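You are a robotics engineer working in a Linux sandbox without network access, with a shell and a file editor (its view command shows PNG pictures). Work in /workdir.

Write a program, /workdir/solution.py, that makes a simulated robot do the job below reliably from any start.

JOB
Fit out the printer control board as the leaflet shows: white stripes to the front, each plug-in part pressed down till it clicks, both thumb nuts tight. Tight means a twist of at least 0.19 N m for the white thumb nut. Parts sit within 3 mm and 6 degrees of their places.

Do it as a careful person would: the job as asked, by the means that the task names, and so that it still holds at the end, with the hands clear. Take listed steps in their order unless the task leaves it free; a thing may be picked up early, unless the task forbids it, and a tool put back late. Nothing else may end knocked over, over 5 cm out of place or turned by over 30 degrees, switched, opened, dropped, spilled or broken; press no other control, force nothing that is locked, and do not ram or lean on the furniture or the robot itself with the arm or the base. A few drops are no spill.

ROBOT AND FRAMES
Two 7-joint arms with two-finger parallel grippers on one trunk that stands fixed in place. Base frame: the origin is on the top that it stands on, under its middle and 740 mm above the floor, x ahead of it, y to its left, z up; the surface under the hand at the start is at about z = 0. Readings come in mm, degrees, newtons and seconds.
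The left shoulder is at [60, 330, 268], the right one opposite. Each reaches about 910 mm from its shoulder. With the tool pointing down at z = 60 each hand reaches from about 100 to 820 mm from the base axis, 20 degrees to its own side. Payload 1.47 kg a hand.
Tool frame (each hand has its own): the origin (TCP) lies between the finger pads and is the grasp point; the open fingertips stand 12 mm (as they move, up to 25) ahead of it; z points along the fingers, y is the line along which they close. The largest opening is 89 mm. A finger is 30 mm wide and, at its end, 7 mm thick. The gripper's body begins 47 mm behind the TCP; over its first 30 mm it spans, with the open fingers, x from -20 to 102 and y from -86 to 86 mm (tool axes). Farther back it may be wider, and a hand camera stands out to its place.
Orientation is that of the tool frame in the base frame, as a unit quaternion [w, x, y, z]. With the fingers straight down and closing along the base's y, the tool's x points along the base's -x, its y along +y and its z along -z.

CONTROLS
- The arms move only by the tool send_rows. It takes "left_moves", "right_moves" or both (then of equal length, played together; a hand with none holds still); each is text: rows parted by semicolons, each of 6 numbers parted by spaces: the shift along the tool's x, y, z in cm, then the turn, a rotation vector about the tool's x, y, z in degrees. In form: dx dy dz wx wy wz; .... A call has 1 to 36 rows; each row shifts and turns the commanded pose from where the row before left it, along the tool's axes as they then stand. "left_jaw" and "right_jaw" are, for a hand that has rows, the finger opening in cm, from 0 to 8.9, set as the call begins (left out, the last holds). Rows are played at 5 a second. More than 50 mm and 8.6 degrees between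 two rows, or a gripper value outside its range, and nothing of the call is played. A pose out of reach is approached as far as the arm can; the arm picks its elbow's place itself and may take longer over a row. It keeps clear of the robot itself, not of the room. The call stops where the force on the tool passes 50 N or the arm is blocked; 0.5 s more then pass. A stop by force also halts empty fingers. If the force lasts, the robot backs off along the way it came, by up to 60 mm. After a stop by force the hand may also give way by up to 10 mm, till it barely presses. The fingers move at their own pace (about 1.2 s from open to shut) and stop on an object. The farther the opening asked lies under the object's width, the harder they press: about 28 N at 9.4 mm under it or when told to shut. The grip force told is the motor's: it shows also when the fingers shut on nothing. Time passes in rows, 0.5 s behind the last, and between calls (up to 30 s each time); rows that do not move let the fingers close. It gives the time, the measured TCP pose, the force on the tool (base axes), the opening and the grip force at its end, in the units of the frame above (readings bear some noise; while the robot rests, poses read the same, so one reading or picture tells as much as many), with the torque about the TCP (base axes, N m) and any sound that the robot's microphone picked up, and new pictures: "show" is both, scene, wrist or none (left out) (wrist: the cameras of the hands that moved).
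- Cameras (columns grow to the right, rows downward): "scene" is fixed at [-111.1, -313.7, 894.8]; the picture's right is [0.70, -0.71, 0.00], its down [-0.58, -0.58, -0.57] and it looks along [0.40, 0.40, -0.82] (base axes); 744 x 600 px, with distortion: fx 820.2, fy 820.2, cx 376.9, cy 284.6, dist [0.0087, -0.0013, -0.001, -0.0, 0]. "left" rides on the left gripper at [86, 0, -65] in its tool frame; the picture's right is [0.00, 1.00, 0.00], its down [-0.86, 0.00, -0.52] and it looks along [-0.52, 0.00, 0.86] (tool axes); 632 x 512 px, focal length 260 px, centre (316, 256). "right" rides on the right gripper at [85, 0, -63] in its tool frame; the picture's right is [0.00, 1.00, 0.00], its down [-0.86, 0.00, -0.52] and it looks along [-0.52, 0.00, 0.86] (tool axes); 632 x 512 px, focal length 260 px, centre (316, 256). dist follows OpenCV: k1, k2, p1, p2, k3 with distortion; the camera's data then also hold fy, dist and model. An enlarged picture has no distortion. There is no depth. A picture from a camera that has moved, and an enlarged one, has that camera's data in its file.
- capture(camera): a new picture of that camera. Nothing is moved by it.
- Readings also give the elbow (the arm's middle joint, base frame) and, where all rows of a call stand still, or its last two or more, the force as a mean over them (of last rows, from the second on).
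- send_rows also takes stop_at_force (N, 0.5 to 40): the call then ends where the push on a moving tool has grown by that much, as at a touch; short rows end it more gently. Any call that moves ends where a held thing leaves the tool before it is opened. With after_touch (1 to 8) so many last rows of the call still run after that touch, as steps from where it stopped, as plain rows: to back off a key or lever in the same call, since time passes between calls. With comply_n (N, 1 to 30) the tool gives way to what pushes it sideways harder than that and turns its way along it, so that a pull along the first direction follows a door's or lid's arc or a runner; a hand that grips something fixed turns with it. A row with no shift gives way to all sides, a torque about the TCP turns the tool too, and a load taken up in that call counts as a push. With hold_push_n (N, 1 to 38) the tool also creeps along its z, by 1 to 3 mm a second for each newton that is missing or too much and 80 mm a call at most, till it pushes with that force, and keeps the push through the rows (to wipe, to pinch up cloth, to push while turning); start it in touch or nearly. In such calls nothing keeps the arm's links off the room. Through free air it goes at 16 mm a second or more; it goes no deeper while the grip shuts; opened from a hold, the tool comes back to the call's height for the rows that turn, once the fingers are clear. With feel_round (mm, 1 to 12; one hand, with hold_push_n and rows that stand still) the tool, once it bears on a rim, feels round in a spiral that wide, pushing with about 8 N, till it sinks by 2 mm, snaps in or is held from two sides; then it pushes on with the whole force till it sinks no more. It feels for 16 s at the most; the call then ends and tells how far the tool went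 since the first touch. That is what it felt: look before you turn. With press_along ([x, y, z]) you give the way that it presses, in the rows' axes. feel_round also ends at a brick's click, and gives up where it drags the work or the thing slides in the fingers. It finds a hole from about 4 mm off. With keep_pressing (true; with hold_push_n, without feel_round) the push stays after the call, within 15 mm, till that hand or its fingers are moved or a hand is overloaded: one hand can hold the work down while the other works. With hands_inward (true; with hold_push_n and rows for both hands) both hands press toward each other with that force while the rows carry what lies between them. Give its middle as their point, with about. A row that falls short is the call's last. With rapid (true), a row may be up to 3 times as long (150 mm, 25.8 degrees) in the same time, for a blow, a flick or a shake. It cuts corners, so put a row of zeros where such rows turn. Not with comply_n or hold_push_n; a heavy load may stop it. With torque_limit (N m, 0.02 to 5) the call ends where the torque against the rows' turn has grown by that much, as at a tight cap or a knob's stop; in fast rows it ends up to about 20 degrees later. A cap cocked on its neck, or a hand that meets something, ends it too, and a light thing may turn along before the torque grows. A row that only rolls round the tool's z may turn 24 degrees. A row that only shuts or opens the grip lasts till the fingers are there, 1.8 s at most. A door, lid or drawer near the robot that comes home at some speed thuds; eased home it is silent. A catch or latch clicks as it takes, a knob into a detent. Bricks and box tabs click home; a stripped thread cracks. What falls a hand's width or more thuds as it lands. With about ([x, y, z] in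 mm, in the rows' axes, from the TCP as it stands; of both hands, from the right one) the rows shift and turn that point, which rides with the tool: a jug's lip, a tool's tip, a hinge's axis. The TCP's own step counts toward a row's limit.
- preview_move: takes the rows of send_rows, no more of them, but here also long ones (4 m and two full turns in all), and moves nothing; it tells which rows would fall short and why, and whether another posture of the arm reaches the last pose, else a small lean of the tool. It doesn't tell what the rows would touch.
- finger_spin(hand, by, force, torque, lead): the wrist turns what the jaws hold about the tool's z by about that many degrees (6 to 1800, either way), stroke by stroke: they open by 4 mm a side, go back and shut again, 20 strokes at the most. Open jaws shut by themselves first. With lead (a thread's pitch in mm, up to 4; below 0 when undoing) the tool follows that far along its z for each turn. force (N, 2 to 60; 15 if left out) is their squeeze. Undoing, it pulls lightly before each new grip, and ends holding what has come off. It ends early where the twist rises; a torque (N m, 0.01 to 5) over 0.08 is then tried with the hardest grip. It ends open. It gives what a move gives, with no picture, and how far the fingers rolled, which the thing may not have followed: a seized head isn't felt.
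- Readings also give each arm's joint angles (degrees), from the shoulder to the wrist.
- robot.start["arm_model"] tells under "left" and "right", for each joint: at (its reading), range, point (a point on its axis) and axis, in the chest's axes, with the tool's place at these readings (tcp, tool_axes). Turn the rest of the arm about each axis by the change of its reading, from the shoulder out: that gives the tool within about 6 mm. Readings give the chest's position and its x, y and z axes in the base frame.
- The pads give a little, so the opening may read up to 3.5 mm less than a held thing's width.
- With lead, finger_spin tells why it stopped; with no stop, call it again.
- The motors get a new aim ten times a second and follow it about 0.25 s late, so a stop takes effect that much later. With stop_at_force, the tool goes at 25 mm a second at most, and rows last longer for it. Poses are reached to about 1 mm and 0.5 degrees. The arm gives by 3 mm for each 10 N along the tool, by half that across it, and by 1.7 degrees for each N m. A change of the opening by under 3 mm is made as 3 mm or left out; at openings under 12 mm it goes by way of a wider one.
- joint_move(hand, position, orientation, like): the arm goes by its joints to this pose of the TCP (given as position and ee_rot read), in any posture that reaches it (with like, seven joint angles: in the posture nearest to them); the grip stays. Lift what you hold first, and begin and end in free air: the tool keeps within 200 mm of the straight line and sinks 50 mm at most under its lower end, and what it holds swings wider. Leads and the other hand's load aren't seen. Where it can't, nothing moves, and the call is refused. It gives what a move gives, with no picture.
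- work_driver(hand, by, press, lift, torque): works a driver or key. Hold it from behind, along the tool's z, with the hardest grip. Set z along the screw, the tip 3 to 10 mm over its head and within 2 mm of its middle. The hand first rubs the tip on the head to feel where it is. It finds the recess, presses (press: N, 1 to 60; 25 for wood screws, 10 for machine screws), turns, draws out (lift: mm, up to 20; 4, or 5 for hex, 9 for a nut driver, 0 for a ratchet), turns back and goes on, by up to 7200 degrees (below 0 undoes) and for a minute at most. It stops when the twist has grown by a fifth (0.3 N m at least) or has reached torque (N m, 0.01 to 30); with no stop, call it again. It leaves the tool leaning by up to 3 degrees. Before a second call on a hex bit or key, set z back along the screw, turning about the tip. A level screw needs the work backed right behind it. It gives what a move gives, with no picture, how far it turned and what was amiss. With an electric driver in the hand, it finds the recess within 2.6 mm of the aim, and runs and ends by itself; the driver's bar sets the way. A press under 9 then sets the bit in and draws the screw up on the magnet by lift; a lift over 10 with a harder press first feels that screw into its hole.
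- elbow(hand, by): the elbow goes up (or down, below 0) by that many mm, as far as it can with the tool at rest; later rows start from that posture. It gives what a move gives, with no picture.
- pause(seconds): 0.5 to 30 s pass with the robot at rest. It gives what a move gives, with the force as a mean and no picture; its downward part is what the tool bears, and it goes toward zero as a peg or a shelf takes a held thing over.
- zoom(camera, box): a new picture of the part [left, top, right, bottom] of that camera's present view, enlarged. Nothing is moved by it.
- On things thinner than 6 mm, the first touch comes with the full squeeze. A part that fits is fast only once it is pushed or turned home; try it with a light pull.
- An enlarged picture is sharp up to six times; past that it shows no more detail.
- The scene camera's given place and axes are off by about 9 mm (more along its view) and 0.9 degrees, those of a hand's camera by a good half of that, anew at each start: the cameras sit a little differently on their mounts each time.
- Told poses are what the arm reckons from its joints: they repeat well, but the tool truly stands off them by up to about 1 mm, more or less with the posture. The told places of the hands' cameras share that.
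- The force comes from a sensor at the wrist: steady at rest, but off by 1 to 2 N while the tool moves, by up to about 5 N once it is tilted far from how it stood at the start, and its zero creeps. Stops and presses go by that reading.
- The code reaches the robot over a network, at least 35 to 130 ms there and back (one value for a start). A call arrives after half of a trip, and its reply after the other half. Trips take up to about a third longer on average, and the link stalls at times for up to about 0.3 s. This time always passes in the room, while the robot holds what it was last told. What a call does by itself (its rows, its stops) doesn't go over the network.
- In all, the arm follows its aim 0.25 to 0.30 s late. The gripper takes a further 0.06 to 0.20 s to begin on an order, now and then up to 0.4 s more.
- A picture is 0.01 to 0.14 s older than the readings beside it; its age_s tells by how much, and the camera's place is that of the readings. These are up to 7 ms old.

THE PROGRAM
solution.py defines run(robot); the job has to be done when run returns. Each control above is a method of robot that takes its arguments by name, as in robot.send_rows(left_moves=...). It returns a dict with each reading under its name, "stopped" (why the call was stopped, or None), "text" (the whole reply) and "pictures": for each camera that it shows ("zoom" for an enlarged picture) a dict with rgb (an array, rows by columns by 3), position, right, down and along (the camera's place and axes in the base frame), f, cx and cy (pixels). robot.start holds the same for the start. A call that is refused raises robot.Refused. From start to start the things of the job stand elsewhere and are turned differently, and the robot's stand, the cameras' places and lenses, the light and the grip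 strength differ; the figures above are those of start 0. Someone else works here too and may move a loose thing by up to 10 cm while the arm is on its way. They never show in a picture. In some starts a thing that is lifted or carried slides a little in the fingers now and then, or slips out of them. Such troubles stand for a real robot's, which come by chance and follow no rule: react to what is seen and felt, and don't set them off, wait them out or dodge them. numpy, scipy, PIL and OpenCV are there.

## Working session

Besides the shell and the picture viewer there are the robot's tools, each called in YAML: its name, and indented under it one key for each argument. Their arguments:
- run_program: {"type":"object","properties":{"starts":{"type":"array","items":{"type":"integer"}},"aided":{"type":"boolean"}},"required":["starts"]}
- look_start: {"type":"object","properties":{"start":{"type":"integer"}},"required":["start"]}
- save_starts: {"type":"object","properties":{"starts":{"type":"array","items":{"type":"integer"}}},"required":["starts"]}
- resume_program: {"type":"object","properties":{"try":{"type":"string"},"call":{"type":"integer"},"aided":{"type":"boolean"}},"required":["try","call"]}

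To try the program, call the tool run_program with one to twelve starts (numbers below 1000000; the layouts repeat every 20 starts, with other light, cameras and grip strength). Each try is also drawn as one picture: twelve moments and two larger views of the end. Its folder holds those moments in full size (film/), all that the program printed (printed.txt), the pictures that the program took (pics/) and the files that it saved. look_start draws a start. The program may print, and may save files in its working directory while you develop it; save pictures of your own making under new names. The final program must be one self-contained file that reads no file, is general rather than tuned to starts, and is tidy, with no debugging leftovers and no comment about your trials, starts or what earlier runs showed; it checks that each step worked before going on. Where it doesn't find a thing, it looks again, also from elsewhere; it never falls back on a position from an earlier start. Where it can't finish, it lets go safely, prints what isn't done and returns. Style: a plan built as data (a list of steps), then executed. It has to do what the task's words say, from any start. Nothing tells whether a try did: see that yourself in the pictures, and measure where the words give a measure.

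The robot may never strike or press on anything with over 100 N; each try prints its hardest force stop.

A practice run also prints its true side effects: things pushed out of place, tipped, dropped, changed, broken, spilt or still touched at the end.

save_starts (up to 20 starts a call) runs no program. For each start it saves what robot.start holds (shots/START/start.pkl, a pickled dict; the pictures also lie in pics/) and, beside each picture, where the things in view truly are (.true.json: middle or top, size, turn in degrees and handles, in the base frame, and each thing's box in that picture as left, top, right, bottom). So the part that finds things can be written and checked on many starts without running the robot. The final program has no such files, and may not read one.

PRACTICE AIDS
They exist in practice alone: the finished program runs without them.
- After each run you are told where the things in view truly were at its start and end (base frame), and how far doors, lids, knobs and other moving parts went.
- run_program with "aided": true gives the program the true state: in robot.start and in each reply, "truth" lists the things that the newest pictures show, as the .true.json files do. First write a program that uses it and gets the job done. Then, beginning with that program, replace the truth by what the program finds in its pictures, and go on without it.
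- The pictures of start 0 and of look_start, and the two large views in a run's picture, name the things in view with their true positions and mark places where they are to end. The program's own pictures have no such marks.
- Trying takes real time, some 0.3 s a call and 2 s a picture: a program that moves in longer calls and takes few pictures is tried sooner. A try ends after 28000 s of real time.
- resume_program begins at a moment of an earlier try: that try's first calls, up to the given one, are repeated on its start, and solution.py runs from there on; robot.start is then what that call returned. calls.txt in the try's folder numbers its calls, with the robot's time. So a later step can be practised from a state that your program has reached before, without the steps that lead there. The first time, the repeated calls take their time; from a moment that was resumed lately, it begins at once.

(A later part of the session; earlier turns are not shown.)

```bash
cd /workdir && cat dev/src/20_vision.py dev/mods.py dev/kin0.py dev/lib0.py
```

```text
# ---------------------------------------------------------------- fitting shapes to pictures

def tone(rgb):
    """Log colour with brightness played down, so that steps in it hardly depend on the light."""
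    logs = np.log(np.asarray(rgb, np.float32) + 10)
    return logs - 0.7 * logs.mean(-1, keepdims=True)


def hue(tones):
    return tones - tones.mean(-1, keepdims=True)


TONES = tone(list(PAINTS.values()))
STRONG_HUE = np.array([name in ("green", "purple", "red", "blue", "navy", "orange") for name in PAINTS])


class View:
    """A picture, with its camera's pose as told and as corrected."""

    def __init__(self, picture, correction=np.eye(4), hand=None):
        self.rgb = np.ascontiguousarray(picture["rgb"])
        self.size = np.array(self.rgb.shape[1::-1])
        self.focal, self.centre = picture["f"], np.array([picture["cx"], picture["cy"]]) - 0.5
        axes = Rotation.from_matrix(np.c_[picture["right"], picture["down"], picture["along"]]).as_matrix()
        self.told = frame(axes, picture["position"])
        self.pose = self.told @ correction
        self.hand = hand
        self.blurs = {}

    def blurred(self, sigma):
        if sigma not in self.blurs:
            self.blurs[sigma] = cv2.GaussianBlur(self.rgb.astype(np.float32), (0, 0), sigma)
        return self.blurs[sigma]

    def pixels(self, in_camera):
        return in_camera[..., :2] / np.maximum(in_camera[..., 2:], 1e-3) * self.focal + self.centre

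    def rays(self, pixels):
        return np.c_[(pixels - self.centre) / self.focal, np.ones(len(pixels))]

    def project(self, points):
        return self.pixels(carry(inverse(self.pose), points))

    def shows(self, pixels, margin=0):
        return ((pixels >= margin) & (pixels < self.size - margin)).all(-1)

    def on_level(self, pixels, z):
        """Where the rays through these pixels meet the level z."""
        rays = self.rays(np.atleast_2d(pixels)) @ self.pose[:3, :3].T
        return self.pose[:3, 3] + rays * ((z - self.pose[2, 3]) / np.minimum(rays[:, 2], -1e-3))[:, None]


Outline = namedtuple("Outline", "edges shares outward points pixels normals inner outer scale")


def cast_pixels(view, shape, placing, pixels, grow=0.0):
    back = inverse(placing)
    return shape.cast(back[:3, 3], view.rays(pixels) @ back[:3, :3].T, grow)


def outline_of(view, shape, placing, others=(), spacing=6):
    """Samples of the visible borders between paints. Placings lead from a shape's frame to the camera's."""
    eye = inverse(placing)[:3, 3]
    to_eye = eye - shape.start
    facing = (shape.face * to_eye).sum(1) > 0
    edges = np.flatnonzero(facing != ((shape.other_face * to_eye).sum(1) > 0))
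    ends = [view.pixels(carry(placing, p[edges])) for p in (shape.start, shape.end)]
    counts = np.clip(np.linalg.norm(ends[1] - ends[0], axis=1) / spacing + 0.5, 0, 120).astype(int)
    along = unit(np.repeat(ends[1] - ends[0], counts, 0))
    shares = (np.arange(counts.sum()) - np.repeat(np.cumsum(counts) - counts, counts) + 0.5) / np.repeat(counts, counts)
    edges = np.repeat(edges, counts)
    run = (shape.end - shape.start)[edges]
    sharp = shape.start[edges] + shares[:, None] * run
    outward = unit(np.cross(run, sharp - eye))
    outward *= np.sign((outward * (shape.face + shape.other_face)[edges]).sum(1))[:, None]
    in_camera = carry(placing, sharp)
    pixels = view.pixels(in_camera)
    normals = along[:, ::-1] * (1, -1)
    normals *= np.sign((normals * (view.pixels(carry(placing, sharp + outward)) - pixels)).sum(1))[:, None]
    keep = np.flatnonzero(view.shows(pixels, 5) & (in_camera[:, 2] > 20))
    if len(keep):
        sides = np.concatenate([pixels[keep] + normals[keep] * by for by in (-1.5, 1.5)])
        depth, solid = cast_pixels(view, shape, placing, sides)
        paint = np.where(np.isfinite(depth), shape.paints[solid], PAINT["table"])
        depth, hidden = np.split(depth, 2), np.zeros(len(keep), bool)
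        inner, outer = np.split(paint, 2)
        for other, other_placing in others:
            far, met = cast_pixels(view, other, other_placing, pixels[keep], 0.5)
            hidden |= far < in_camera[keep, 2] - 1.5
            outer = np.where(far < depth[1], other.paints[met], outer)
            depth[1] = np.minimum(depth[1], far)
        visible = (inner == shape.paints[shape.owner[edges[keep]]]) & (inner != outer) & ~hidden
        visible &= np.isfinite(depth[0]) & (np.minimum(*depth) > in_camera[keep, 2] - 2.5)
        keep, inner, outer = keep[visible], inner[visible], outer[visible]
    else:
        inner = outer = keep
    points = shape.edge_points(edges[keep], shares[keep], outward[keep])
    return Outline(edges[keep], shares[keep], outward[keep], points, view.pixels(carry(placing, points)),
                   normals[keep], inner, outer, in_camera[keep, 2] / view.focal)


def seek_edges(view, outline, reach):
    """For each sample, the pixel within reach (mm) where its paints meet, and how clear that is (0 to 1)."""
    reach = max(reach / np.median(outline.scale), 2.5)
    stride = max(1.0, reach / 14)
    steps = np.arange(-int(reach / stride) - 4, int(reach / stride) + 5) * stride
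    line = outline.pixels[:, None] + steps[:, None] * outline.normals[:, None]
    sideways = outline.normals[:, None, ::-1] * (1.2, -1.2) * stride
    image = view.blurred(round(stride) * 0.5)
    profile = sum(cv2.remap(image, (line + k * sideways).astype(np.float32), None, cv2.INTER_LINEAR,
                            borderMode=cv2.BORDER_REPLICATE) for k in (-1, 0, 1)) / 3
    tones = tone((profile[:, 1:] + profile[:, :-1]) / 2)
    inside, outside = tones[:, 2:-5], tones[:, 5:-2]
    expected = TONES[outline.inner] - TONES[outline.outer]
    size = np.linalg.norm(expected, axis=1)[:, None]
    score = ((inside - outside) * expected[:, None]).sum(2) / size / np.clip(size, 0.3, 0.8)
    own = hue(TONES[outline.inner])
    own = own / np.maximum((own * own).sum(1, keepdims=True), 1e-6)
    within, beyond = ((hue(side) * own[:, None]).sum(2) for side in (inside, outside))
    beyond -= np.maximum((hue(TONES[outline.outer]) * own).sum(1), 0)[:, None]
    fitting = np.clip(within * 4 - 0.4, 0, 1) * np.clip(1.6 - beyond * 3, 0.1, 1)
    score = np.minimum(score, 1) * np.where(STRONG_HUE[outline.inner, None], fitting, 1)
    peak = np.zeros(score.shape, bool)
    peak[:, 1:-1] = (score[:, 1:-1] >= score[:, :-2]) & (score[:, 1:-1] > score[:, 2:])
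    score = np.sqrt(np.clip(score, 0, 1)) * peak
    best = np.argmax(score * (1 - 0.35 * (steps[4:-4] / reach) ** 2), axis=1)
    rows = np.arange(len(best))
    clear = score[rows, best]
    window = profile[rows[:, None], best[:, None] + np.arange(1, 8)]
    span = window[:, 0] - window[:, -1]
    share = ((window - window[:, -1:]) * span[:, None]).sum(2) / np.maximum((span * span).sum(1), 1)[:, None]
    offset = steps[best + 4] + stride * (np.clip(share[:, 1:-1], 0, 1).sum(1) - 2.5)
    return outline.pixels + offset[:, None] * outline.normals, np.where(clear > 0.35, clear, 0)


Sight = namedtuple("Sight", "view shape placing others", defaults=((),))
Fit = namedtuple("Fit", "values support samples spread")


def fit_edges(sights, sigmas, reaches, values=None):
    """Finds the values for which each sight's placing(values) lays its shape on the edges in its picture.

    The values are held to zero by their sigmas. Support is the share of the outline that was found in place.
    """
    sigmas = np.asarray(sigmas, float)
    values = np.zeros(len(sigmas)) if values is None else np.array(values, float)
    support, samples, normal = 0.0, 0, np.diag(sigmas ** -2)
    for reach in reaches:
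        matches = []
        for sight in sights:
            outline = outline_of(sight.view, sight.shape, sight.placing(values), sight.others, 9 if reach > 0.7 else 6)
            if len(outline.points) > 5:
                matches.append((sight, outline, *seek_edges(sight.view, outline, reach)))
        if not matches:
            return Fit(values, 0.0, 0, sigmas)

        def errors(trial):
            return np.concatenate([((s.view.pixels(carry(s.placing(trial), o.points)) - found) * o.normals).sum(1)
                                   * o.scale for s, o, found, _ in matches])

        clear = np.concatenate([m[3] for m in matches])
        grain = np.concatenate([m[1].scale for m in matches])
        trust = np.concatenate([np.full(len(m[3]), min(1, 60 / len(m[3]))) for m in matches])
        error = errors(values)
        slopes = np.array([errors(values + step) - error for step in np.eye(len(values)) * 0.01]).T / 0.01
        step = np.zeros(len(values))
        for cutoff in (1.2, 1.0, 0.8, 0.6, 0.5, 0.5):
            limit = np.maximum(cutoff * reach, 1.2 * grain)
            weight = np.clip(1 - ((error + slopes @ step) / limit) ** 2, 0, 1) ** 2
            weight *= clear * trust / (0.06 + 0.3 * grain + 0.1 * reach) ** 2
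            normal = slopes.T @ (slopes * weight[:, None]) + np.diag(sigmas ** -2)
            step = -np.linalg.solve(normal, slopes.T @ (weight * error) + values / sigmas ** 2)
        values = values + step
        near = np.abs(error + slopes @ step) < 0.12 + grain
        support, samples = np.mean(near & (clear > 0)), len(clear)
    return Fit(values, support, samples, np.sqrt(np.diag(np.linalg.inv(normal))))

import glob,os
_d=os.path.dirname(os.path.abspath(__file__))
for _f in sorted(glob.glob(_d+'/src/*.py')): exec(compile(open(_f).read(),_f,'exec'))
import pickle,time,json,sys
np.set_printoptions(precision=2,suppress=True,linewidth=200)
def draw(view,shape,placing,others=(),reach=.6,k=1,gamma=.7,im=None):
    if im is None:
        im=np.clip((view.rgb/255.)**gamma*255,0,255).astype('u1'); im=cv2.resize(im,None,fx=k,fy=k,interpolation=cv2.INTER_CUBIC)
    o=outline_of(view,shape,placing,others)
    if len(o.points)>5:
        f,c=seek_edges(view,o,reach); e=np.abs(((f-o.pixels)*o.normals).sum(1))*o.scale
        for p,cc,ee,s in zip(o.pixels,c,e,o.scale):
            cv2.circle(im,tuple((((p+.5)*k-.5)*16).astype(int)),16,(0,255,255) if cc>0 and ee<.12+s else (255,255,0) if cc>0 else (255,0,255),-1,cv2.LINE_AA,4)
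    return im
def sheet(ims,cols,name='view/a.png',sc=1):
    if sc!=1: ims=[cv2.resize(i,None,fx=sc,fy=sc,interpolation=cv2.INTER_AREA) for i in ims]
    h=max(i.shape[0] for i in ims); w=max(i.shape[1] for i in ims); M=np.zeros((h*((len(ims)+cols-1)//cols),w*cols,3),'u1')
    for n,i in enumerate(ims): M[n//cols*h:n//cols*h+i.shape[0],n%cols*w:n%cols*w+i.shape[1]]=i
    cv2.imwrite(name,M[...,::-1])
def fit_dims(make,dims,free,sights,sigmas,reaches,values=None,dsig=1.0):
    """sights: (view, placing(values), others). Also fits the named dims."""
    sigmas=np.asarray(sigmas,float); n=len(sigmas); values=np.zeros(n) if values is None else values.copy(); dims=dict(dims); d0=np.array([dims[k] for k in free])
    for reach in reaches:
        shape=make(**dims); alt=[make(**{**dims,k:dims[k]+.01}) for k in free]; E=[];J=[];W=[];G=[]
        for view,placing,others in sights:
            T=placing(values); o=outline_of(view,shape,T,others)
            if len(o.points)<6: continue
            f,c=seek_edges(view,o,reach)
            er=lambda T,pts:((view.pixels(carry(T,pts))-f)*o.normals).sum(1)*o.scale
            e=er(T,o.points); cols=[]
            for s in np.eye(n)*.01:
                T2=placing(values+s); cols.append(er(T2,o.points)-e if np.abs(T2-T).max()>0 else 0*e)
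            cols+=[er(T,a.edge_points(o.edges,o.shares,o.outward))-e for a in alt]
            E.append(e);J.append(np.array(cols).T/.01);W.append(c*min(1,200/len(c)));G.append(o.scale)
        E,J,W,G=map(np.concatenate,(E,J,W,G)); sg=np.r_[sigmas,np.full(len(free),dsig)]; cur=np.r_[values,np.array([dims[k] for k in free])-d0]; step=0*cur
        for cut in (1.5,1.2,1,.8,.6,.6,.6):
            w=np.clip(1-((E+J@step)/np.maximum(cut*reach,1.2*G))**2,0,1)**2*W/(.06+.3*G+.1*reach)**2
            N=J.T@(J*w[:,None])+np.diag(sg**-2.); step=-np.linalg.solve(N,J.T@(w*E)+cur/sg**2)
        values+=step[:n]
        for k,s in zip(free,step[n:]): dims[k]+=s
    r=E+J@step; sd=np.sqrt(np.diag(np.linalg.inv(N)))[n:]
    print('support',np.mean((np.abs(r)<.12+G)&(W>0)).round(2),'med',np.median(np.abs(r[W>0])).round(3))
    print(', '.join(f'{k}={dims[k]:.2f}'+(f'(±{s:.2f})' if s>.06 else '') for k,s in zip(free,sd)))
    return dims,values
import numpy as np
from scipy.spatial.transform import Rotation as Rot
class Chain:
    def __init__(s,m,chest):
        s.q0=np.array(m['at']); s.lim=np.array(m['range']); s.pt=np.array(m['point'])+chest; s.ax=np.array(m['axis']); s.ax/=np.linalg.norm(s.ax,axis=1)[:,None]
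        s.tcp=np.array(m['tcp'])+chest; s.R0=np.array(m['tool_axes']).T
        s.K=np.array([np.cross(np.eye(3),a) for a in s.ax]); s.K2=s.K@s.K
    def fk(s,q):
        q=np.atleast_2d(q); a=np.radians(q-s.q0); n=len(q)
        R=np.tile(np.eye(3),(n,1,1)); t=np.zeros((n,3)); P=np.empty((n,7,3)); A=np.empty((n,7,3))
        for j in range(7):
            P[:,j]=R@s.pt[j]+t; A[:,j]=R@s.ax[j]
            R=R@(np.eye(3)+np.sin(a[:,j])[:,None,None]*s.K[j]+(1-np.cos(a[:,j]))[:,None,None]*s.K2[j])
            t=P[:,j]-R@s.pt[j]
        return R@s.tcp+t,R@s.R0,P,A
    def ik(s,p,R,q,its=40,margin=6):
        q=np.array(np.atleast_2d(q),float)
        for _ in range(its):
            x,Q,P,A=s.fk(q)
            e=np.c_[(p-x)/300,Rot.from_matrix(R@Q.transpose(0,2,1)).as_rotvec()]
            J=np.concatenate([np.cross(A,x[:,None]-P)/300,A],2)
            d=(J@np.linalg.solve(J.transpose(0,2,1)@J+1e-3*np.eye(6),e[...,None]))[...,0]
            d*=np.minimum(1,.5/np.maximum(1e-9,np.abs(d).max(1)))[:,None]
            q=np.clip(q+np.degrees(d),s.lim[:,0]+margin,s.lim[:,1]-margin)
        return q,np.linalg.norm(e,axis=1)<3e-3
import numpy as np, time, pickle
from scipy.spatial.transform import Rotation as Rot
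def rot(axis,deg): 
    a=np.asarray({'x':[1,0,0],'y':[0,1,0],'z':[0,0,1]}[axis] if isinstance(axis,str) else axis,float)
    return Rot.from_rotvec(a/np.linalg.norm(a)*np.radians(deg)).as_matrix()
DOWN=np.diag([-1.,1,-1])
def pose(r,h):
    q=r[h+'_ee_rot']; return np.array(r[h+'_position'],float),Rot.from_quat([q[1],q[2],q[3],q[0]]).as_matrix()
def rows(p,R,ways,step=45,turn=8):
    out=[]
    for P,Q in ways:
        P=np.asarray(P,float)
        w=Rot.from_matrix(R.T@Q).as_rotvec()
        n=int(max(1,np.ceil(np.linalg.norm(P-p)/step),np.ceil(np.degrees(np.linalg.norm(w))/turn)))
        d=(P-p)/n; dR=Rot.from_rotvec(w/n).as_matrix()
        for i in range(n):
            out.append(np.r_[R.T@d/10,np.degrees(w/n)]); R=R@dR
        p=P
    return out
def fmt(rs): return '; '.join(' '.join('%.4f'%v for v in r) for r in rs)
class Bot:
    def __init__(s,robot):
        s.r=robot; s.last=robot.start; s.n=0; s.pics=[]
    def pose(s,h): return pose(s.last,h)
    def send(s,h,rs,jaw=None,**kw):
        for i in range(0,len(rs),36):
            a={h+'_moves':fmt(rs[i:i+36])}
            if jaw is not None: a[h+'_jaw']=jaw/10
            s.last=s.r.send_rows(**a,**kw)
            if s.last['stopped']: print('STOP',s.last['stopped']); break
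        return s.last
    def go(s,h,*ways,jaw=None,step=45,turn=8,**kw):
        p,R=s.pose(h); r=s.send(h,rows(p,R,ways,step,turn),jaw,**kw)
        p,R=s.pose(h)
        print(h,'err',np.round(p-ways[-1][0],1),round(np.degrees(Rot.from_matrix(R.T@ways[-1][1]).magnitude()),2),'t',r['clock'],r[h+'_joint angles'])
        return r
    def cap(s,h):
        return s.r.capture(camera=h)['pictures'][h]
    def zoom(s,h,X,half):
        """half: half-width in mm"""
        p,R=s.pose(h)
        c=p+R@np.array([86,0,-65.]); A=R@np.array([[0,-.856,-.518],[1,0,0],[0,-.518,.856]])
        v=A.T@(np.asarray(X,float)-c); u=316+260.4*v[0]/v[2]; w=256+260.4*v[1]/v[2]; k=half*260.4/v[2]
        box=[int(max(0,u-k)),int(max(0,w-k*.81)),int(min(632,u+k)),int(min(512,w+k*.81))]
        pic=s.r.zoom(camera=h,box=box)['pictures']['zoom']; pic['tool']=(p,R); pic['hand']=h
        s.pics.append(pic); return pic
def look_pose(X,yaw,elev,dist):
    """tool pose that puts X on the camera axis; camera looks along azimuth yaw, elev degrees down"""
    R=rot('z',yaw)@rot('y',elev-58.8)@DOWN
    a=R@np.array([-.518,0,.856])
    c=np.asarray(X,float)-a*dist
    return c-R@np.array([86,0,-65.]),R
```

View /workdir/start0/pics/000_scene.png

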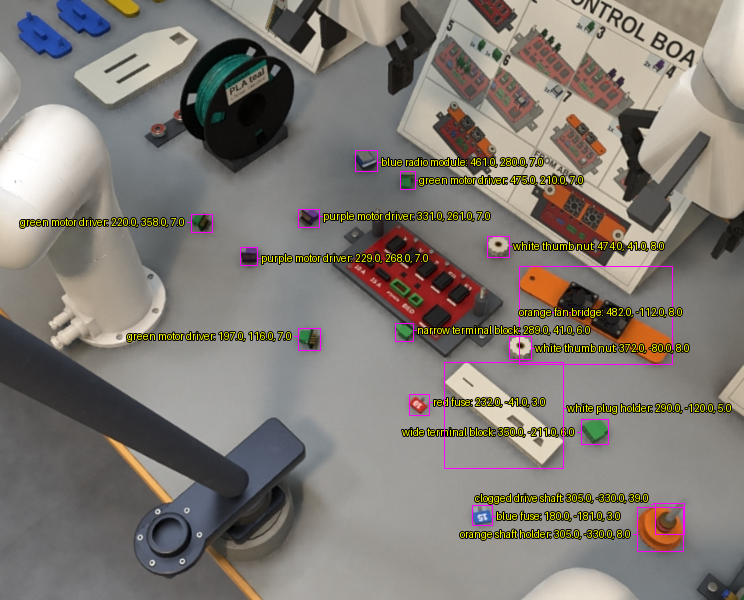

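```bash
cd /workdir && cat dev/fit_board.py dev/fit_parts.py dev/fit_parts2.py dev/tab.py solution.py
```

```text
import sys; sys.path.insert(0,'dev')
from mods import *
D=dict(pz=11.6,pw=160,pd=100,pitch=28,dy=20,dw=17.5,dd=23,dh=8.5,sy=5.7,sw=14,sd=2.5,f0=-62.7,f1=-33.9,fy=-26.8,fw=21.4,fd=8,fh=8,px=-3,py=-27,pW=25,td=12.5,th=8,bx=24,bW=15.3,rx=60,ry=-27,rw=25.4,rd=28,rh=8.5,rsy=-45.3,rsw=24,
 cx=-66,cp=25,cy=-6.4,cw=7,ch=1.2,ox=89,oy=20,od=16,oh=46,ud=6,uh=64.5,bw=200,bd=110,bh=10,bev=.3,slot=6.35,slw=1.6,sll=19.5,fsl=15,fsw=1.6,rslot=10.16,rsl=24.5)
def make(**k):
    g=type('o',(),k); z=g.pz
    S=[box(0,0,g.bw,g.bd,0,g.bh,'slate',1),box(0,0,g.pw,g.pd,g.bh,z,'pcb')]
    for i in range(-2,3):
        S+=[box(i*g.pitch,g.dy,g.dw,g.dd,z,z+g.dh,'black',g.bev),box(i*g.pitch,g.sy,g.sw,g.sd,z,z+.02,'white')]
        S+=[box(i*g.pitch+s*g.slot,g.dy,g.slw,g.sll,z+g.dh,z+g.dh+.01,'shade') for s in (-1,1)]
    for x in (g.f0,g.f1): S+=[box(x,g.fy,g.fw,g.fd,z,z+g.fh,'black',g.bev),box(x,g.fy,g.fsl,g.fsw,z+g.fh,z+g.fh+.01,'shade')]
    S+=[box(g.px,g.py,g.pW,g.td,z,z+g.th,'green',g.bev),box(g.bx,g.py,g.bW,g.td,z,z+g.th,'green',g.bev),box(g.rx,g.ry,g.rw,g.rd,z,z+g.rh,'black',g.bev),box(g.rx,g.rsy,g.rsw,g.sd,z,z+.02,'white')]
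    S+=[box(g.rx+s*g.rslot,g.ry,g.slw,g.rsl,z+g.rh,z+g.rh+.01,'shade') for s in (-1,1)]
    S+=[box(g.cx+i*g.cp,g.cy,g.cw,g.cw,z,z+g.ch,'black') for i in range(4)]
    for s in (-1,1): S+=[disc(s*g.ox,g.oy,g.od,g.bh,g.oh,'slate',.5),disc(s*g.ox,g.oy,g.ud,g.oh,g.uh,'white',.5,sides=12)]
    return Shape(S)
P=pickle.load(open('runs/004_start0/pics.pkl','rb'))[:33]
B=shift(365,80,0)@turn(Z,-90)
V=[View(p) for p in P]
def placing(i):
    h=0 if i<18 else 1
    return lambda x: inverse(V[i].told@twist(x[6*h:6*h+6]+x[15+i//3*6:21+i//3*6]))@B@twist([x[12],x[13],0,0,0,x[14]])
sg=np.r_[[4,4,4,.6,.6,.6]*2,8,8,1,[.5,.5,.5,.1,.1,.1]*11]
sh=make(**D); t=time.time()
x=np.zeros(len(sg)); x[13]=-6
f=fit_edges([Sight(V[i],sh,placing(i)) for i in range(0,33,3)],sg,(8,5,3,2,1),x); print(f.support,f.values[:15],time.time()-t)
free=[k for k in D if k not in ('pw',)]
D,x=fit_dims(make,D,free,[(V[i],placing(i),()) for i in range(33)],sg,(1.5,1,.7,.5,.4),f.values)
print(x[:15]); print(x[15:].reshape(-1,6))
sh=make(**D)
sheet([draw(V[i],sh,placing(i)(x),k=1.2) for i in (4,5,11,20)],2)
pickle.dump((D,x),open('dev/board_fit.pkl','wb'))
import sys; sys.path.insert(0,'dev')
from mods import *
_,xb=pickle.load(open('dev/board_fit.pkl','rb')); CL,CR=twist(xb[:6]),twist(xb[6:12])
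P=pickle.load(open('runs/003_start0/pics.pkl','rb')); V=[View(p,CL if p['hand']=='left' else CR) for p in P]
O=lambda k:type('o',(),k)
def driver(paint):
    def make(**k):
        g=O(k); S=[box(0,0,g.w,g.d,g.z2,g.z3,paint,g.pb),box(0,g.hy,g.hw,g.hd,g.z3,g.z4,paint,g.bev),box(0,g.sy,g.sw,g.sd,g.z3,g.z3+.03,'white')]
        for s in (-1,1):
            S+=[box(s*6.35,0,g.kw,g.kd,g.z1,g.z2,'black',g.kb)]+[box(s*6.35,(i-3.5)*2.54,g.pin,g.pin,0,g.z1,'gold') for i in range(8)]
        return Shape(S)
    return make
def run(make,D,groups,fixed=(),reaches=(3,2,1.2)):
    sights=[];x0=[];sg=[]
    for idx,T0 in groups:
        k=len(sg); mid=make(**D).middle; sg+=[4,4,4,8,8,8]
        for i in idx:
            j=len(sg); sg+=[.7,.7,.7]
            sights.append((V[i],lambda x,k=k,j=j,i=i,T0=T0,mid=mid: inverse(V[i].pose@shift(x[j:j+3]))@T0@twist(x[k:k+6])@shift(-mid),()))
    sh=make(**D); big=Shape([s for s in sh.solids if s.paint!=PAINT['gold']])
    f=fit_edges([Sight(v,big,p) for v,p,o in sights],sg,reaches)
    D,x=fit_dims(make,D,[k for k in D if k not in fixed],sights,sg,(1.2,.8,.6,.4,.3,.3),f.values)
    sh=make(**D)
    for v,p,o in sights[::3]:
        T=v.pose@p(x); print('   low',carry(T,sh.corners)[:,2].min().round(2),'mid',carry(T,sh.middle),'up',T[2,:3])
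    return [draw(v,sh,p(x),reach=.4) for v,p,o in sights]
def lie(c,yaw,up,tilt=0):
    z=np.array([np.cos(np.radians(yaw)),np.sin(np.radians(yaw)),0]); up=np.array(up,float)
    R=np.c_[Z,np.cross(z,Z),z]@np.c_[up,np.cross(Z,up),Z].T
    return shift(c)@turn(np.cross(Z,z),tilt)@frame(R)
if __name__=='__main__':
    D=dict(w=15.2,d=20.3,z1=6,z2=8.5,z3=10.1,z4=22,pb=.2,hy=2,hw=9,hd=13,bev=.2,sy=-8.2,sw=14.5,sd=3.4,kw=2.5,kd=20.3,kb=.2,pin=.9)
    A=run(driver('purple'),D,[((0,1,2),lie([331,261,7],2,X,11)),((3,4,5),lie([229,268,7],44,X,11))])
    B=run(driver('green'),D,[((6,7,8),lie([197,116,7],124,X,11))])
    def radio(**k):
        g=O(k); S=[box(0,0,g.w,g.d,g.z2,g.z3,'navy',.2),box(0,g.hy,g.hw,g.hd,g.z3,g.z4,'steel',g.bev),box(0,g.sy,g.sw,g.sd,g.z3,g.z3+.03,'white')]
        for s in (-1,1): S+=[box(s*10.16,0,2.5,g.kd,g.z1,g.z2,'black',.2)]+[box(s*10.16,(i-4.5)*2.54,.9,.9,0,g.z1,'gold') for i in range(10)]
        return Shape(S)
    C=run(radio,dict(w=23,d=25.4,z1=6,z2=8.5,z3=10.1,z4=14,hy=2.5,hw=16,hd=17,bev=.4,sy=-10.6,sw=22,sd=3.4,kd=25.4),[((9,10,11),shift(461,280,7)@turn(Z,-16))])
    def term(**k):
        g=O(k); return Shape([box(0,0,g.w,g.d,g.z1,g.z2,'green',g.bev),wedge(0,g.py,g.f,g.b,g.pd,0,g.z1,'green',g.pb)])
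    E=run(term,dict(w=12,d=12,z1=8,z2=23,bev=.5,py=0,f=10,b=6,pd=8,pb=.4),[((12,13,14),lie([289,41,6],-90,X))],fixed=('py',))
    E2=run(term,dict(w=12,d=12,z1=8,z2=23,bev=.5,py=0,f=10,b=6,pd=8,pb=.4),[((12,13,14),lie([289,41,6],-90,-X))],fixed=('py',))
    F=run(term,dict(w=22,d=12,z1=8,z2=23,bev=.5,py=0,f=20,b=16,pd=8,pb=.4),[((18,19,20),lie([350,-211,6],164,Y))],fixed=('py',))
    def fuse(**k):
        g=O(k); return Shape([box(0,0,g.w,g.d,g.z1,g.z2,'red',g.bev)]+[box(s*g.bx,0,g.bw,g.bd,0,g.z1,'steel') for s in (-1,1)])
    G=run(fuse,dict(w=19,d=5.1,z1=6.5,z2=19,bev=.5,bx=4.7,bw=5.1,bd=.8),[((15,16,17),lie([232,-41,3],182,-Y))])
    sheet([A[1],A[4],B[2],C[1],C[2],E[1],F[1],G[0],G[1]],3,sc=.85)
import sys; sys.path.insert(0,'dev')
import fit_parts as fp
from fit_parts import *
def fuse(**k):
    g=O(k); return Shape([box(0,0,g.w,g.d,g.z1,g.z2,'red',g.bev)]+[box(s*g.bx,0,g.bw,g.bd,0,g.z1,'steel') for s in (-1,1)])
G=run(fuse,dict(w=19,d=5.1,z1=6.5,z2=19,bev=.5,bx=4.7,bw=5.1,bd=.8),[((15,16,17),lie([232,-41,3],182,-Y))])
def term(**k):
    g=O(k); return Shape([box(0,0,g.w,g.d,g.z1,g.z2,'green',g.bev),wedge(0,g.py,g.f,g.b,g.pd,0,g.z1,'green',g.pb)])
F=run(term,dict(w=22,d=12,z1=8,z2=23,bev=.5,py=0,f=20,b=16,pd=8,pb=.4),[((18,19,20),lie([350,-211,6],164,Y))],fixed=('py',))
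P4=pickle.load(open('runs/004_start0/pics.pkl','rb'))[33:]
n=len(V); V+= [View(p,CR) for p in P4]
def bridge(**k):
    g=O(k); return Shape([prism(rounded(g.w,g.d,g.r),0,g.t,'orange',.3)]+[prism(rounded(g.fw,g.fw,g.fr)+(s*g.fx,0),g.t,g.h,'black',.3) for s in (-1,1)]+[disc(s*g.hx,0,g.hd,g.t,g.t+.02,'table',sides=12) for s in (-1,1)])
B=run(bridge,dict(w=202,d=44,r=10,t=5,fw=40,fr=3,fx=24,h=15,hx=90,hd=7),[(range(n,n+4),shift(482,-112,8)@turn(Z,99))],reaches=(5,3,2,1))
def nut(**k):
    g=O(k); S=[disc(0,0,g.cd,0,g.z1,'white'),disc(0,0,g.rd,g.z1,g.z2,'white',traced=False,sides=12),disc(0,0,g.bd,g.z2,g.z3,'gold',sides=16),disc(0,0,g.hd,g.z3,g.z3+.02,'black',sides=12)]
    for i in range(12): S.append(moved(turn(Z,30*i),prism([(g.r0,-g.w0),(g.r1,-g.w1),(g.r1,g.w1),(g.r0,g.w0)],g.z1,g.z2,'white')))
    return Shape(S)
N=run(nut,dict(cd=18,z1=4,z2=15,z3=15.3,rd=24,bd=10,hd=6.4,r0=11.6,r1=13.4,w0=2.4,w1=.5),[((21,22,23,n+4,n+5),shift(372,-80,8)@turn(Z,-63))],fixed=('rd','r0'))
sheet([G[0],G[1],F[1],B[0],B[1],B[2],N[0],N[3],N[4]],3,sc=.85)
import json,pickle,glob
for s in range(20):
    d=pickle.load(open(f'shots/{s}/start.pkl','rb'))
    T={}
    for c in ('scene','left','right'):
        for t in json.load(open(f'shots/{s}/pics/000_{c}.true.json'))['things']:
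            T[(t['name'],tuple(t['centre']))]=t
    print('==',s,d['left_position'],d['right_position'],d['chest position'],d['pictures']['scene']['position'], d['arm_model']['left']['point'][0], d['pictures']['left']['f'])
    print('  '+'; '.join(f"{k[0].replace('motor driver','d').replace('terminal block','tb').replace('white ','').replace('orange ','').replace(' module','')} {int(k[1][0])},{int(k[1][1])},{int(k[1][2])} y{int(T[k]['yaw'])} t{T[k]['tilt']}" for k in sorted(T)))
import sys; sys.path.insert(0,'/workdir/dev')
from lib0 import *; from kin0 import *
np.set_printoptions(precision=1,suppress=True,linewidth=200)
def run(robot):
    print('T0',time.time())
    b=Bot(robot); d=robot.start
    C={h:Chain(d['arm_model'][h],np.array(d['chest position'])) for h in ('left','right')}
    def jm(h,p,R,seed):
        q,ok=C[h].ik(np.array(p,float),R,seed); q=q[0]; assert ok[0]
        x,y,z,w=Rot.from_matrix(R).as_quat(); t=b.last['clock']; q0=np.array(b.last[h+'_joint angles']); tt=time.time()
        try: b.last=robot.joint_move(hand=h,position=[float(v) for v in p],orientation=[w,x,y,z],like=[float(v) for v in q])
        except robot.Refused as e: print('REFUSED',e); return
        print('JM',h,'asked',q,'got',b.last[h+'_joint angles'],'err',b.pose(h)[0]-p,'dt',round(b.last['clock']-t,1),'dq',np.abs(q-q0).max().round(),'real',round(time.time()-tt,1),b.last['stopped'])
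    # fingertip reach
    X=np.array([170,-80,0.])
    jm('right',X+[0,0,120],rot('z',-30)@DOWN,[90,-20,-30,160,-20,40,-110])
    print([l for l in b.last['text'].split('\n') if not l.startswith(('left_','right_','chest'))])
    R=rot('z',-30)@DOWN
    for jaw in (88,60,40,30,20,10,0):
        b.go('right',(X+[0,0,36],R),jaw=jaw)
        r=b.send('right',[np.r_[0,0,.1,0,0,0]]*30,stop_at_force=3)
        print(jaw,r['right_width'],r['right_grasp_force'],r['right_position'],r['right_wrist_force'],r['stopped'],r['clock'])
        b.go('right',(X+[0,0,36],R))
    b.go('right',(X+[0,0,150],R),jaw=40)
    H=np.array([330,0,150.])
    RL=rot('x',-45)@rot('z',-90)@DOWN; RR=rot('x',45)@rot('z',90)@DOWN
    jm('right',H-RR[:,2]*120,RR,[82,-24,-42,156,58,21,77])
    jm('left',H-RL[:,2]*25,RL,[82,-24,-42,156,58,21,77])
    b.send('left',[np.zeros(6)]*2,jaw=20)
    for dd in (100,70,50,40,30):
        b.go('right',(H-RR[:,2]*dd-RL[:,2]*5-RR[:,2]*15,RR),jaw=40)
        print(b.last['stopped'],b.last['right_wrist_force'],b.last['left_wrist_force'],b.last['left_position'],[l for l in b.last['text'].split('\n') if not l.startswith(('left_','right_','chest'))])
        if dd in (70,30):
            for h in ('left','right'):
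                p=b.cap(h); p.update(tool=b.pose(h),hand=h,other=b.pose('left' if h=='right' else 'right')); b.pics.append(p)
    b.go('right',(H-RR[:,2]*150,RR),jaw=40)
    jm('left',[330,60,150],DOWN,[74,-22,-27,145,-13,54,-123])
    b.go('right',look_pose([330,60,200],90,10,330),jaw=88)
    for jaw in (20,88):
        b.send('left',[np.zeros(6)]*2,jaw=jaw)
        for lyaw in (0,90):
            b.go('left',([330,60,150],rot('z',lyaw)@DOWN))
            for half in (230,70):
                p=b.zoom('right',[330,60,260] if half>100 else [330,60,160],half); p.update(other=b.pose('left'),w=b.last['left_width'])
    pickle.dump(b.pics,open('pics.pkl','wb'))
    print('T1',time.time())
```

```bash
cd /workdir && python3 dev/tab.py | cut -c1-700 | head -64; cat shots/0/pics/*scene.true.json | head -c 2500
```

```text
== 0 [353.3, 168.0, 326.8] [430.6, -169.3, 295.4] [0.0, 0.1, 268.1] [-111.1 -313.7  894.8] [60.0, 330.0, 0.0] 260.4
  blue fuse 180,-181,3 y-35 t90; blue radio 461,280,7 y-16 t0; clogged drive shaft 305,-330,39 y-90 t0; green d 197,116,7 y124 t101; green d 220,358,7 y115 t101; green d 475,210,7 y-136 t101; narrow tb 289,41,6 y67 t90; fan bridge 482,-112,8 y99 t0; shaft holder 305,-330,8 y-90 t0; purple d 229,268,7 y44 t101; purple d 331,261,7 y2 t101; red fuse 232,-41,3 y-88 t90; plug holder 290,-120,5 y-90 t0; thumb nut 372,-80,8 y-63 t0; thumb nut 474,41,8 y-113 t0; wide tb 350,-211,6 y-106 t90
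== 1 [423.8, 186.2, 288.6] [370.9, -127.0, 369.0] [-0.0, -0.0, 267.8] [ 114.  -630.9  686.3] [60.0, 330.0, 0.0] 260.4
  blue fuse 459,-234,3 y-98 t90; blue radio 242,265,7 y31 t0; green d 228,24,7 y84 t101; green d 243,157,7 y103 t101; green d 374,198,9 y0 t86; leaflet 619,-7,133 y-87 t0; narrow tb 410,-209,6 y59 t90; fan bridge 469,-13,8 y-88 t0; purple d 202,110,7 y134 t101; purple d 470,191,7 y54 t101; red fuse 367,-50,4 y6 t98; teal filament spool 365,435,84 y0 t90; plug holder 290,-120,5 y-90 t0; thumb nut 353,-138,8 y-77 t0; thumb nut 401,-97,8 y-85 t0; wide tb 380,-256,6 y167 t90
== 2 [488.8, 29.0, 336.1] [369.4, -278.3, 354.3] [0.0, -0.1, 268.1] [ -17.6   23.  1022.4] [60.0, 330.0, 0.0] 260.4
  blue fuse 377,-141,3 y58 t90; blue radio 388,119,7 y-52 t0; green d 164,40,7 y7 t101; green d 373,-41,7 y85 t101; green d 462,207,7 y148 t101; leaflet 584,-70,133 y-90 t0; narrow tb 223,-154,6 y27 t90; fan bridge 425,-70,8 y-90 t0; purple d 260,53,7 y116 t101; purple d 262,148,7 y103 t101; red fuse 179,-300,3 y-83 t90; teal filament spool 315,285,84 y0 t90; plug holder 240,-270,5 y-90 t0; thumb nut 359,-362,8 y81 t0; thumb nut 413,-209,8 y45 t0; wide tb 159,-115,6 y-164 t90
== 3 [416.0, 202.6, 315.0] [441.5, -138.8, 278.9] [-0.0, 0.2, 268.1] [-132.7  -81.  1053.9] [60.0, 330.0, 0.0] 260.4
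  blue fuse 500,-97,3 y104 t90; blue radio 122,41,7 y9 t0; green d 249,246,7 y155 t101; green d 252,32,7 y-168 t101; green d 498,280,7 y67 t101; leaflet 630,-6,133 y-89 t0; narrow tb 519,-318,6 y-140 t90; fan bridge 476,60,8 y-79 t0; purple d 389,167,7 y15 t101; purple d 459,-148,7 y95 t101; red fuse 271,107,3 y94 t90; teal filament spool 365,335,84 y0 t90; plug holder 290,-220,5 y-90 t0; thumb nut 381,-289,8 y-84 t0; thumb nut 387,-180,8 y-54 t0; wide tb 176,16,6 y-78 t90
== 4 [354.3, 297.8, 367.7] [462.8, -4.2, 337.8] [-0.0, 0.1, 267.8] [-200.  -258.4  888.6] [60.0, 330.0, 0.0] 260.4
  blue fuse 177,-159,3 y103 t90; blue radio 417,263,7 y129 t0; green d 151,320,7 y166 t101; green d 197,412,7 y125 t101; green d 215,229,7 y81 t101; grey spool chock 315,435,11 y-90 t0; leaflet 584,80,133 y-90 t0; narrow tb 212,-10,6 y60 t90; fan bridge 427,-14,8 y-89 t0; purple d 235,142,8 y48 t93; purple d 273,332,7 y3 t101; red fuse 140,-88,3 y-29 t90; teal filament spool 315,435,84 y0 t90; thumb nut 330,-103,8 y10 t0; thumb nut 426,-174,8 y-86 t0; wide tb 125,82,6 y162 t90
== 5 [415.6, 203.5, 300.3] [430.3, -171.5, 289.4] [-0.0, 0.1, 268.1] [-134.8 -469.1  778.2] [60.0, 330.0, 0.0] 260.4
  blue fuse 445,-261,3 y-68 t90; blue radio 428,146,7 y137 t0; green d 238,156,7 y44 t101; green d 287,21,8 y-37 t95; green d 329,262,7 y-124 t101; leaflet 622,-13,133 y-88 t0; narrow tb 419,-42,6 y-94 t90; fan bridge 475,-3,8 y-87 t0; purple d 212,-10,7 y69 t101; purple d 325,158,7 y68 t101; red fuse 355,-261,3 y-128 t90; teal filament spool 365,335,84 y0 t90; plug holder 290,-220,5 y-90 t0; thumb nut 269,-74,8 y-104 t0; thumb nut 395,-180,8 y72 t0; wide tb 191,39,6 y153 t90
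== 6 [378.5, 266.1, 358.2] [438.9, -146.3, 291.6] [0.1, -0.2, 267.9] [-153.5 -395.2  821.7] [60.0, 330.0, 0.0] 260.4
  blue fuse 339,103,4 y-100 t99; blue radio 402,213,7 y18 t0; green d 143,216,7 y-16 t101; green d 217,0,7 y-58 t101; green d 226,-125,7 y-125 t101; leaflet 634,-20,133 y-90 t0; narrow tb 428,-209,6 y87 t90; fan bridge 439,4,8 y-88 t0; purple d 227,91,7 y58 t101; purple d 291,114,7 y-136 t101; red fuse 362,-237,3 y40 t90; teal filament spool 365,335,84 y0 t90; plug holder 290,-220,5 y-90 t0; thumb nut 376,-136,8 y-100 t0; thumb nut 438,-156,8 y150 t0; wide tb 283,-12,6 y-134 t90
== 7 [339.0, 196.2, 347.3] [382.8, -82.4, 292.2] [-0.0, -0.0, 268.0] [ 95.6 698.3 590.7] [60.0, 330.0, 0.0] 260.4
  blue fuse 266,143,3 y-93 t90; blue radio 393,305,7 y-139 t0; green d 258,262,7 y-47 t101; green d 329,256,7 y27 t101; green d 466,243,7 y-117 t101; leaflet 634,80,133 y-90 t0; narrow tb 210,-90,6 y31 t90; fan bridge 477,38,8 y-81 t0; purple d 248,83,7 y-20 t101; purple d 458,310,7 y-7 t101; red fuse 418,-225,3 y70 t90; teal filament spool 365,435,84 y0 t90; plug holder 290,-120,5 y-90 t0; thumb nut 402,-57,8 y-136 t0; thumb nut 476,-108,8 y-129 t0; wide tb 472,-195,6 y-89 t90
== 8 [368.4, 134.5, 319.2] [364.6, -142.6, 324.5] [0.1, -0.1, 268.0] [ -40.3   75.7 1066.1] [60.0, 330.0, 0.0] 260.4
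  blue fuse 366,-230,3 y-169 t90; blue radio 247,166,7 y-166 t0; green d 133,192,7 y68 t101; green d 388,170,7 y3 t101; green d 427,298,7 y-86 t101; leaflet 584,30,133 y-90 t0; narrow tb 175,-14,6 y-63 t90; fan bridge 389,-32,8 y-93 t0; purple d 138,248,7 y-154 t101; purple d 167,109,7 y-167 t101; red fuse 191,-291,3 y134 t90; teal filament spool 315,385,84 y0 t90; plug holder 240,-170,5 y-90 t0; thumb nut 300,-222,8 y28 t0; thumb nut 317,-123,8 y105 t0; wide tb 27,-92,6 y-142 t90
== 9 [385.4, 255.9, 351.3] [370.6, -126.6, 347.9] [-0.1, 0.1, 268.1] [  71.1 -723.1  692. ] [60.0, 330.0, 0.0] 260.4
  blue fuse 490,-212,3 y-176 t90; blue radio 534,229,7 y4 t0; green d 369,248,7 y122 t101; green d 395,158,7 y-166 t101; green d 466,11,7 y12 t101; grey spool chock 365,335,11 y-90 t0; narrow tb 492,-57,6 y130 t90; fan bridge 263,83,8 y58 t0; purple d 453,-125,7 y-132 t101; purple d 457,78,7 y33 t101; red fuse 388,-325,3 y71 t90; teal filament spool 365,335,84 y0 t90; plug holder 290,-220,5 y-90 t0; thumb nut 369,-196,8 y-78 t0; thumb nut 429,-220,8 y-55 t0; wide tb 200,-50,6 y-82 t90
== 10 [364.5, 143.3, 334.2] [440.2, -140.5, 277.7] [-0.0, 0.0, 268.1] [  49.5 -203.7 1025.2] [60.0, 330.0, 0.0] 260.4
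  blue fuse 425,-300,3 y34 t90; blue radio 419,173,7 y108 t0; green d 195,209,7 y175 t101; green d 211,-46,7 y-174 t101; green d 257,114,7 y-116 t101; leaflet 634,30,133 y-90 t0; narrow tb 262,18,6 y165 t90; fan bridge 467,9,8 y-79 t0; purple d 297,164,7 y-92 t101; purple d 489,240,7 y-148 t101; red fuse 251,-17,3 y-89 t90; teal filament spool 365,385,84 y0 t90; plug holder 290,-170,5 y-90 t0; thumb nut 381,-156,8 y-99 t0; thumb nut 450,-156,8 y-67 t0; wide tb 132,-211,6 y-169 t90
== 11 [424.5, 183.3, 295.5] [353.8, -168.3, 341.4] [-0.1, 0.0, 267.9] [-190.5  389.1  788.5] [60.0, 330.0, 0.0] 260.4
  blue fuse 228,-14,3 y-172 t90; blue radio 302,190,7 y-110 t0; green d 177,-50,7 y155 t101; green d 328,264,7 y36 t101; green d 373,187,7 y55 t101; leaflet 580,48,133 y-89 t0; narrow tb 218,-296,6 y124 t90; fan bridge 425,30,8 y-90 t0; purple d 124,98,7 y77 t101; purple d 440,-109,7 y62 t101; red fuse 171,-127,3 y37 t90; teal filament spool 315,385,84 y0 t90; plug holder 240,-170,5 y-90 t0; thumb nut 348,-131,8 y77 t0; thumb nut 420,-191,8 y130 t0; wide tb 164,-240,6 y-20 t90
== 12 [383.8, 76.3, 292.7] [416.6, -362.8, 286.7] [0.3, 0.0, 268.1] [-147.4  318.9  846.4] [60.0, 330.0, 0.0] 260.4
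  blue fuse 163,99,3 y-46 t90; blue radio 205,10,7 y-112 t0; clogged drive shaft 255,-380,39 y-90 t0; green d 109,96,7 y-169 t101; green d 308,229,7 y41 t101; green d 431,0,7 y170 t101; leaflet 534,-550,133 y-90 t0; leaflet 584,30,133 y-90 t0; narrow tb 131,10,6 y-103 t90; fan bridge 419,-145,8 y85 t0; purple d 161,151,7 y145 t101; purple d 286,280,7 y-2 t101; red fuse 168,-166,3 y114 t90; thumb nut 235,-50,8 y-149 t0; thumb nut 341,-211,8 y-80 t0; wide tb 347,-311,6 y89 t90
== 13 [364.0, 144.3, 350.0] [407.0, -220.7, 309.9] [-0.2, 0.1, 267.8] [ 50.2 632.9 598.6] [60.0, 330.0, 0.0] 260.4
  blue radio 345,230,7 y-103 t0; clogged drive shaft 255,-430,39 y-90 t0; green d 235,-36,7 y55 t101; green d 279,139,7 y85 t101; green d 438,173,7 y-20 t101; leaflet 571,-25,133 y-90 t0; narrow tb 368,-35,6 y-109 t90; fan bridge 435,-27,8 y-90 t0; purple d 177,-59,7 y-85 t101; purple d 234,-80,7 y-12 t101; red fuse 388,-214,3 y-99 t90; teal filament spool 315,335,84 y0 t90; plug holder 240,-220,5 y-90 t0; thumb nut 322,-175,8 y-164 t0; thumb nut 397,-292,8 y-139 t0; wide tb 432,-211,6 y124 t90
== 14 [392.4, 245.9, 346.8] [389.0, -45.8, 304.5] [-0.1, 0.3, 268.0] [121.1 708.4 674.4] [60.0, 330.0, 0.0] 260.4
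  blue fuse 347,-209,3 y44 t90; blue radio 368,266,7 y-53 t0; green d 285,184,7 y88 t101; green d 449,-49,7 y-157 t101; green d 502,273,7 y39 t101; leaflet 634,80,133 y-90 t0; narrow tb 386,-59,6 y151 t90; fan bridge 445,212,8 y92 t0; purple d 228,20,7 y136 t101; purple d 245,359,7 y-55 t101; red fuse 231,-186,3 y38 t90; teal filament spool 365,435,84 y0 t90; plug holder 290,-120,5 y-90 t0; thumb nut 406,-179,8 y-62 t0; thumb nut 470,21,8 y-101 t0; wide tb 221,125,6 y44 t90
== 15 [422.5, 187.2, 295.1] [398.5, -234.5, 288.2] [0.1, -0.1, 268.0] [-28.7  66.9 951.5] [60.0, 330.0, 0.0] 260.4
  blue fuse 137,-135,3 y-3 t90; blue radio 378,245,7 y168 t0; green d 7,90,7 y123 t101; green d 180,75,7 y70 t101; green d 319,109,7 y-95 t101; leaflet 534,-20,133 y-90 t0; narrow tb 262,-289,6 y-69 t90; fan bridge 375,-20,8 y-90 t0; purple d 315,254,7 y57 t101; purple d 323,179,7 y104 t101; red fuse 267,-190,3 y-15 t90; teal filament spool 265,335,84 y0 t90; plug holder 190,-220,5 y-90 t0; thumb nut 313,-240,8 y-105 t0; thumb nut 324,-157,8 y-82 t0; wide tb 395,-170,6 y-48 t90
== 16 [354.9, 165.9, 334.1] [355.0, -164.8, 339.4] [-0.0, -0.1, 268.1] [-217.4 -445.7  734.4] [60.0, 330.0, 0.0] 260.4
  blue fuse 280,-59,3 y94 t90; blue radio 206,342,7 y-168 t0; clogged drive shaft 305,-380,39 y-90 t0; green d 187,184,7 y-113 t101; green d 235,47,7 y29 t101; green d 495,121,7 y151 t101; narrow tb 342,-195,6 y-109 t90; fan bridge 445,-11,8 y-94 t0; purple d 240,100,7 y79 t101; purple d 265,254,7 y51 t101; red fuse 252,-270,3 y-168 t90; teal filament spool 365,385,84 y0 t90; plug holder 290,-170,5 y-90 t0; thumb nut 367,-126,8 y-28 t0; thumb nut 421,-208,8 y-86 t0; wide tb 177,-152,6 y39 t90
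== 17 [376.8, 106.8, 308.8] [368.6, -280.1, 331.3] [0.2, -0.1, 267.9] [-20.1 282.  885.1] [60.0, 330.0, 0.0] 260.4
  blue fuse 108,-193,3 y-69 t90; blue radio 283,99,7 y144 t0; green d 157,120,7 y28 t101; green d 231,114,7 y-105 t101; green d 240,2,7 y-89 t101; grey spool chock 365,285,11 y-90 t0; narrow tb 274,-61,6 y-62 t90; fan bridge 470,28,8 y95 t0; purple d 170,37,7 y-44 t101; purple d 344,125,7 y-23 t101; red fuse 405,-416,3 y-68 t90; teal filament spool 365,285,84 y0 t90; plug holder 290,-270,5 y-90 t0; thumb nut 399,-280,8 y-89 t0; thumb nut 468,-208,8 y139 t0; wide tb 476,-263,6 y44 t90
== 18 [417.2, 200.6, 295.7] [444.8, -128.1, 290.5] [-0.0, 0.1, 267.9] [-209.3  469.5  841.4] [60.0, 330.0, 0.0] 260.4
  blue fuse 500,-153,3 y-152 t90; blue radio 142,97,7 y-23 t0; green d 212,127,7 y57 t101; green d 282,179,7 y97 t101; green d 371,308,7 y-25 t101; leaflet 621,102,133 y-89 t0; narrow tb 262,128,6 y26 t90; fan bridge 468,124,8 y-86 t0; purple d 240,65,7 y173 t101; purple d 440,267,7 y154 t101; red fuse 471,-42,3 y-84 t90; teal filament spool 365,435,84 y0 t90; plug holder 290,-120,5 y-90 t0; thumb nut 371,-95,8 y-110 t0; thumb nut 425,-159,8 y-81 t0; wide tb 367,-38,10 y50 t102
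== 19 [416.6, 201.8, 284.4] [423.6, -186.8, 308.0] [-0.1, 0.0, 268.0] [  79.  -750.6  607.1] [60.0, 330.0, 0.0] 260.4
  blue fuse 211,102,3 y-5 t90; blue radio 438,236,7 y56 t0; green d 207,174,7 y-156 t101; green d 272,124,7 y29 t101; green d 421,54,7 y101 t101; grey spool chock 365,335,11 y-90 t0; leaflet 629,-64,133 y-89 t0; narrow tb 395,-184,6 y-30 t90; fan bridge 481,54,8 y-93 t0; purple d 162,17,7 y-55 t101; purple d 216,5,7 y49 t101; red fuse 269,58,3 y-23 t90; teal filament spool 365,335,84 y0 t90; thumb nut 467,-87,8 y-130 t0; thumb nut 480,-152,8 y-113 t0; wide tb 168,-284,6 y-12 t90
{"time_s": 0.0, "things": [{"name": "orange fan bridge", "centre": [482.0, -112.0, 8.0], "size": [202.0, 44.0, 15.0], "yaw": 99.0, "tilt": 0, "foot_top_z": [0.0, 15.0], "box": [519, 266, 672, 364]}, {"name": "green motor driver", "centre": [220.0, 358.0, 7.0], "size": [15.0, 20.0, 22.0], "yaw": 115.0, "tilt": 101, "foot_top_z": [-2.0, 17.0], "box": [191, 214, 212, 232]}, {"name": "green motor driver", "centre": [475.0, 210.0, 7.0], "size": [15.0, 20.0, 22.0], "yaw": -136.0, "tilt": 101, "foot_top_z": [-2.0, 17.0], "box": [400, 171, 415, 189]}, {"name": "green motor driver", "centre": [197.0, 116.0, 7.0], "size": [15.0, 20.0, 22.0], "yaw": 124.0, "tilt": 101, "foot_top_z": [-2.0, 17.0], "box": [298, 328, 320, 350]}, {"name": "purple motor driver", "centre": [229.0, 268.0, 7.0], "size": [15.0, 20.0, 22.0], "yaw": 44.0, "tilt": 101, "foot_top_z": [-2.0, 17.0], "box": [240, 247, 257, 265]}, {"name": "purple motor driver", "centre": [331.0, 261.0, 7.0], "size": [15.0, 20.0, 22.0], "yaw": 2.0, "tilt": 101, "foot_top_z": [-2.0, 17.0], "box": [298, 209, 319, 227]}, {"name": "blue radio module", "centre": [461.0, 280.0, 7.0], "size": [23.0, 25.0, 14.0], "yaw": -16.0, "tilt": 0, "foot_top_z":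 [0.0, 15.0], "box": [355, 150, 377, 171]}, {"name": "red fuse", "centre": [232.0, -41.0, 3.0], "size": [19.0, 5.0, 19.0], "yaw": -88.0, "tilt": 90, "foot_top_z": [0.0, 5.0], "box": [409, 394, 429, 415]}, {"name": "blue fuse", "centre": [180.0, -181.0, 3.0], "size": [19.0, 5.0, 19.0], "yaw": -35.0, "tilt": 90, "foot_top_z": [0.0, 5.0], "box": [472, 505, 492, 525]}, {"name": "wide terminal block", "centre": [350.0, -211.0, 6.0], "size": [22.0, 12.0, 23.0], "yaw": -106.0, "tilt": 90, "foot_top_z": [0.0, 12.0], "box": [581, 419, 608, 444]}, {"name": "narrow terminal block", "centre": [289.0, 41.0, 6.0], "size": [12.0, 12.0, 23.0], "yaw": 67.0, "tilt": 90, "foot_top_z": [0.0, 12.0], "box": [395, 323, 413, 341]}, {"name": "white thumb nut", "centre": [474.0, 41.0, 8.0], "size": [27.0, 27.0, 15.0], "yaw": -113.0, "tilt": 0, "foot_top_z": [0.0, 15.0], "box": [487, 236, 509, 257]}, {"name": "white thumb nut", "centre": [372.0, -80.0, 8.0], "size": [27.0, 27.0, 15.0], "yaw": -63.0, "tilt": 0, "foot_top_z": [0.0, 15.0], "box": [509, 336, 531, 359]}, {"name": "white plug holder", "centre": [290.0, -120.0, 5.0], "size": [148.0, 40.0, 10.0], "yaw": -90.0, "tilt": 0, "foot_top_z": [0.0, 11.0], "box": [444, 362, 563, 468]}, {"name": "clogged drive shaft", "centre": [305.0, -330.0, 39.0], "size
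```

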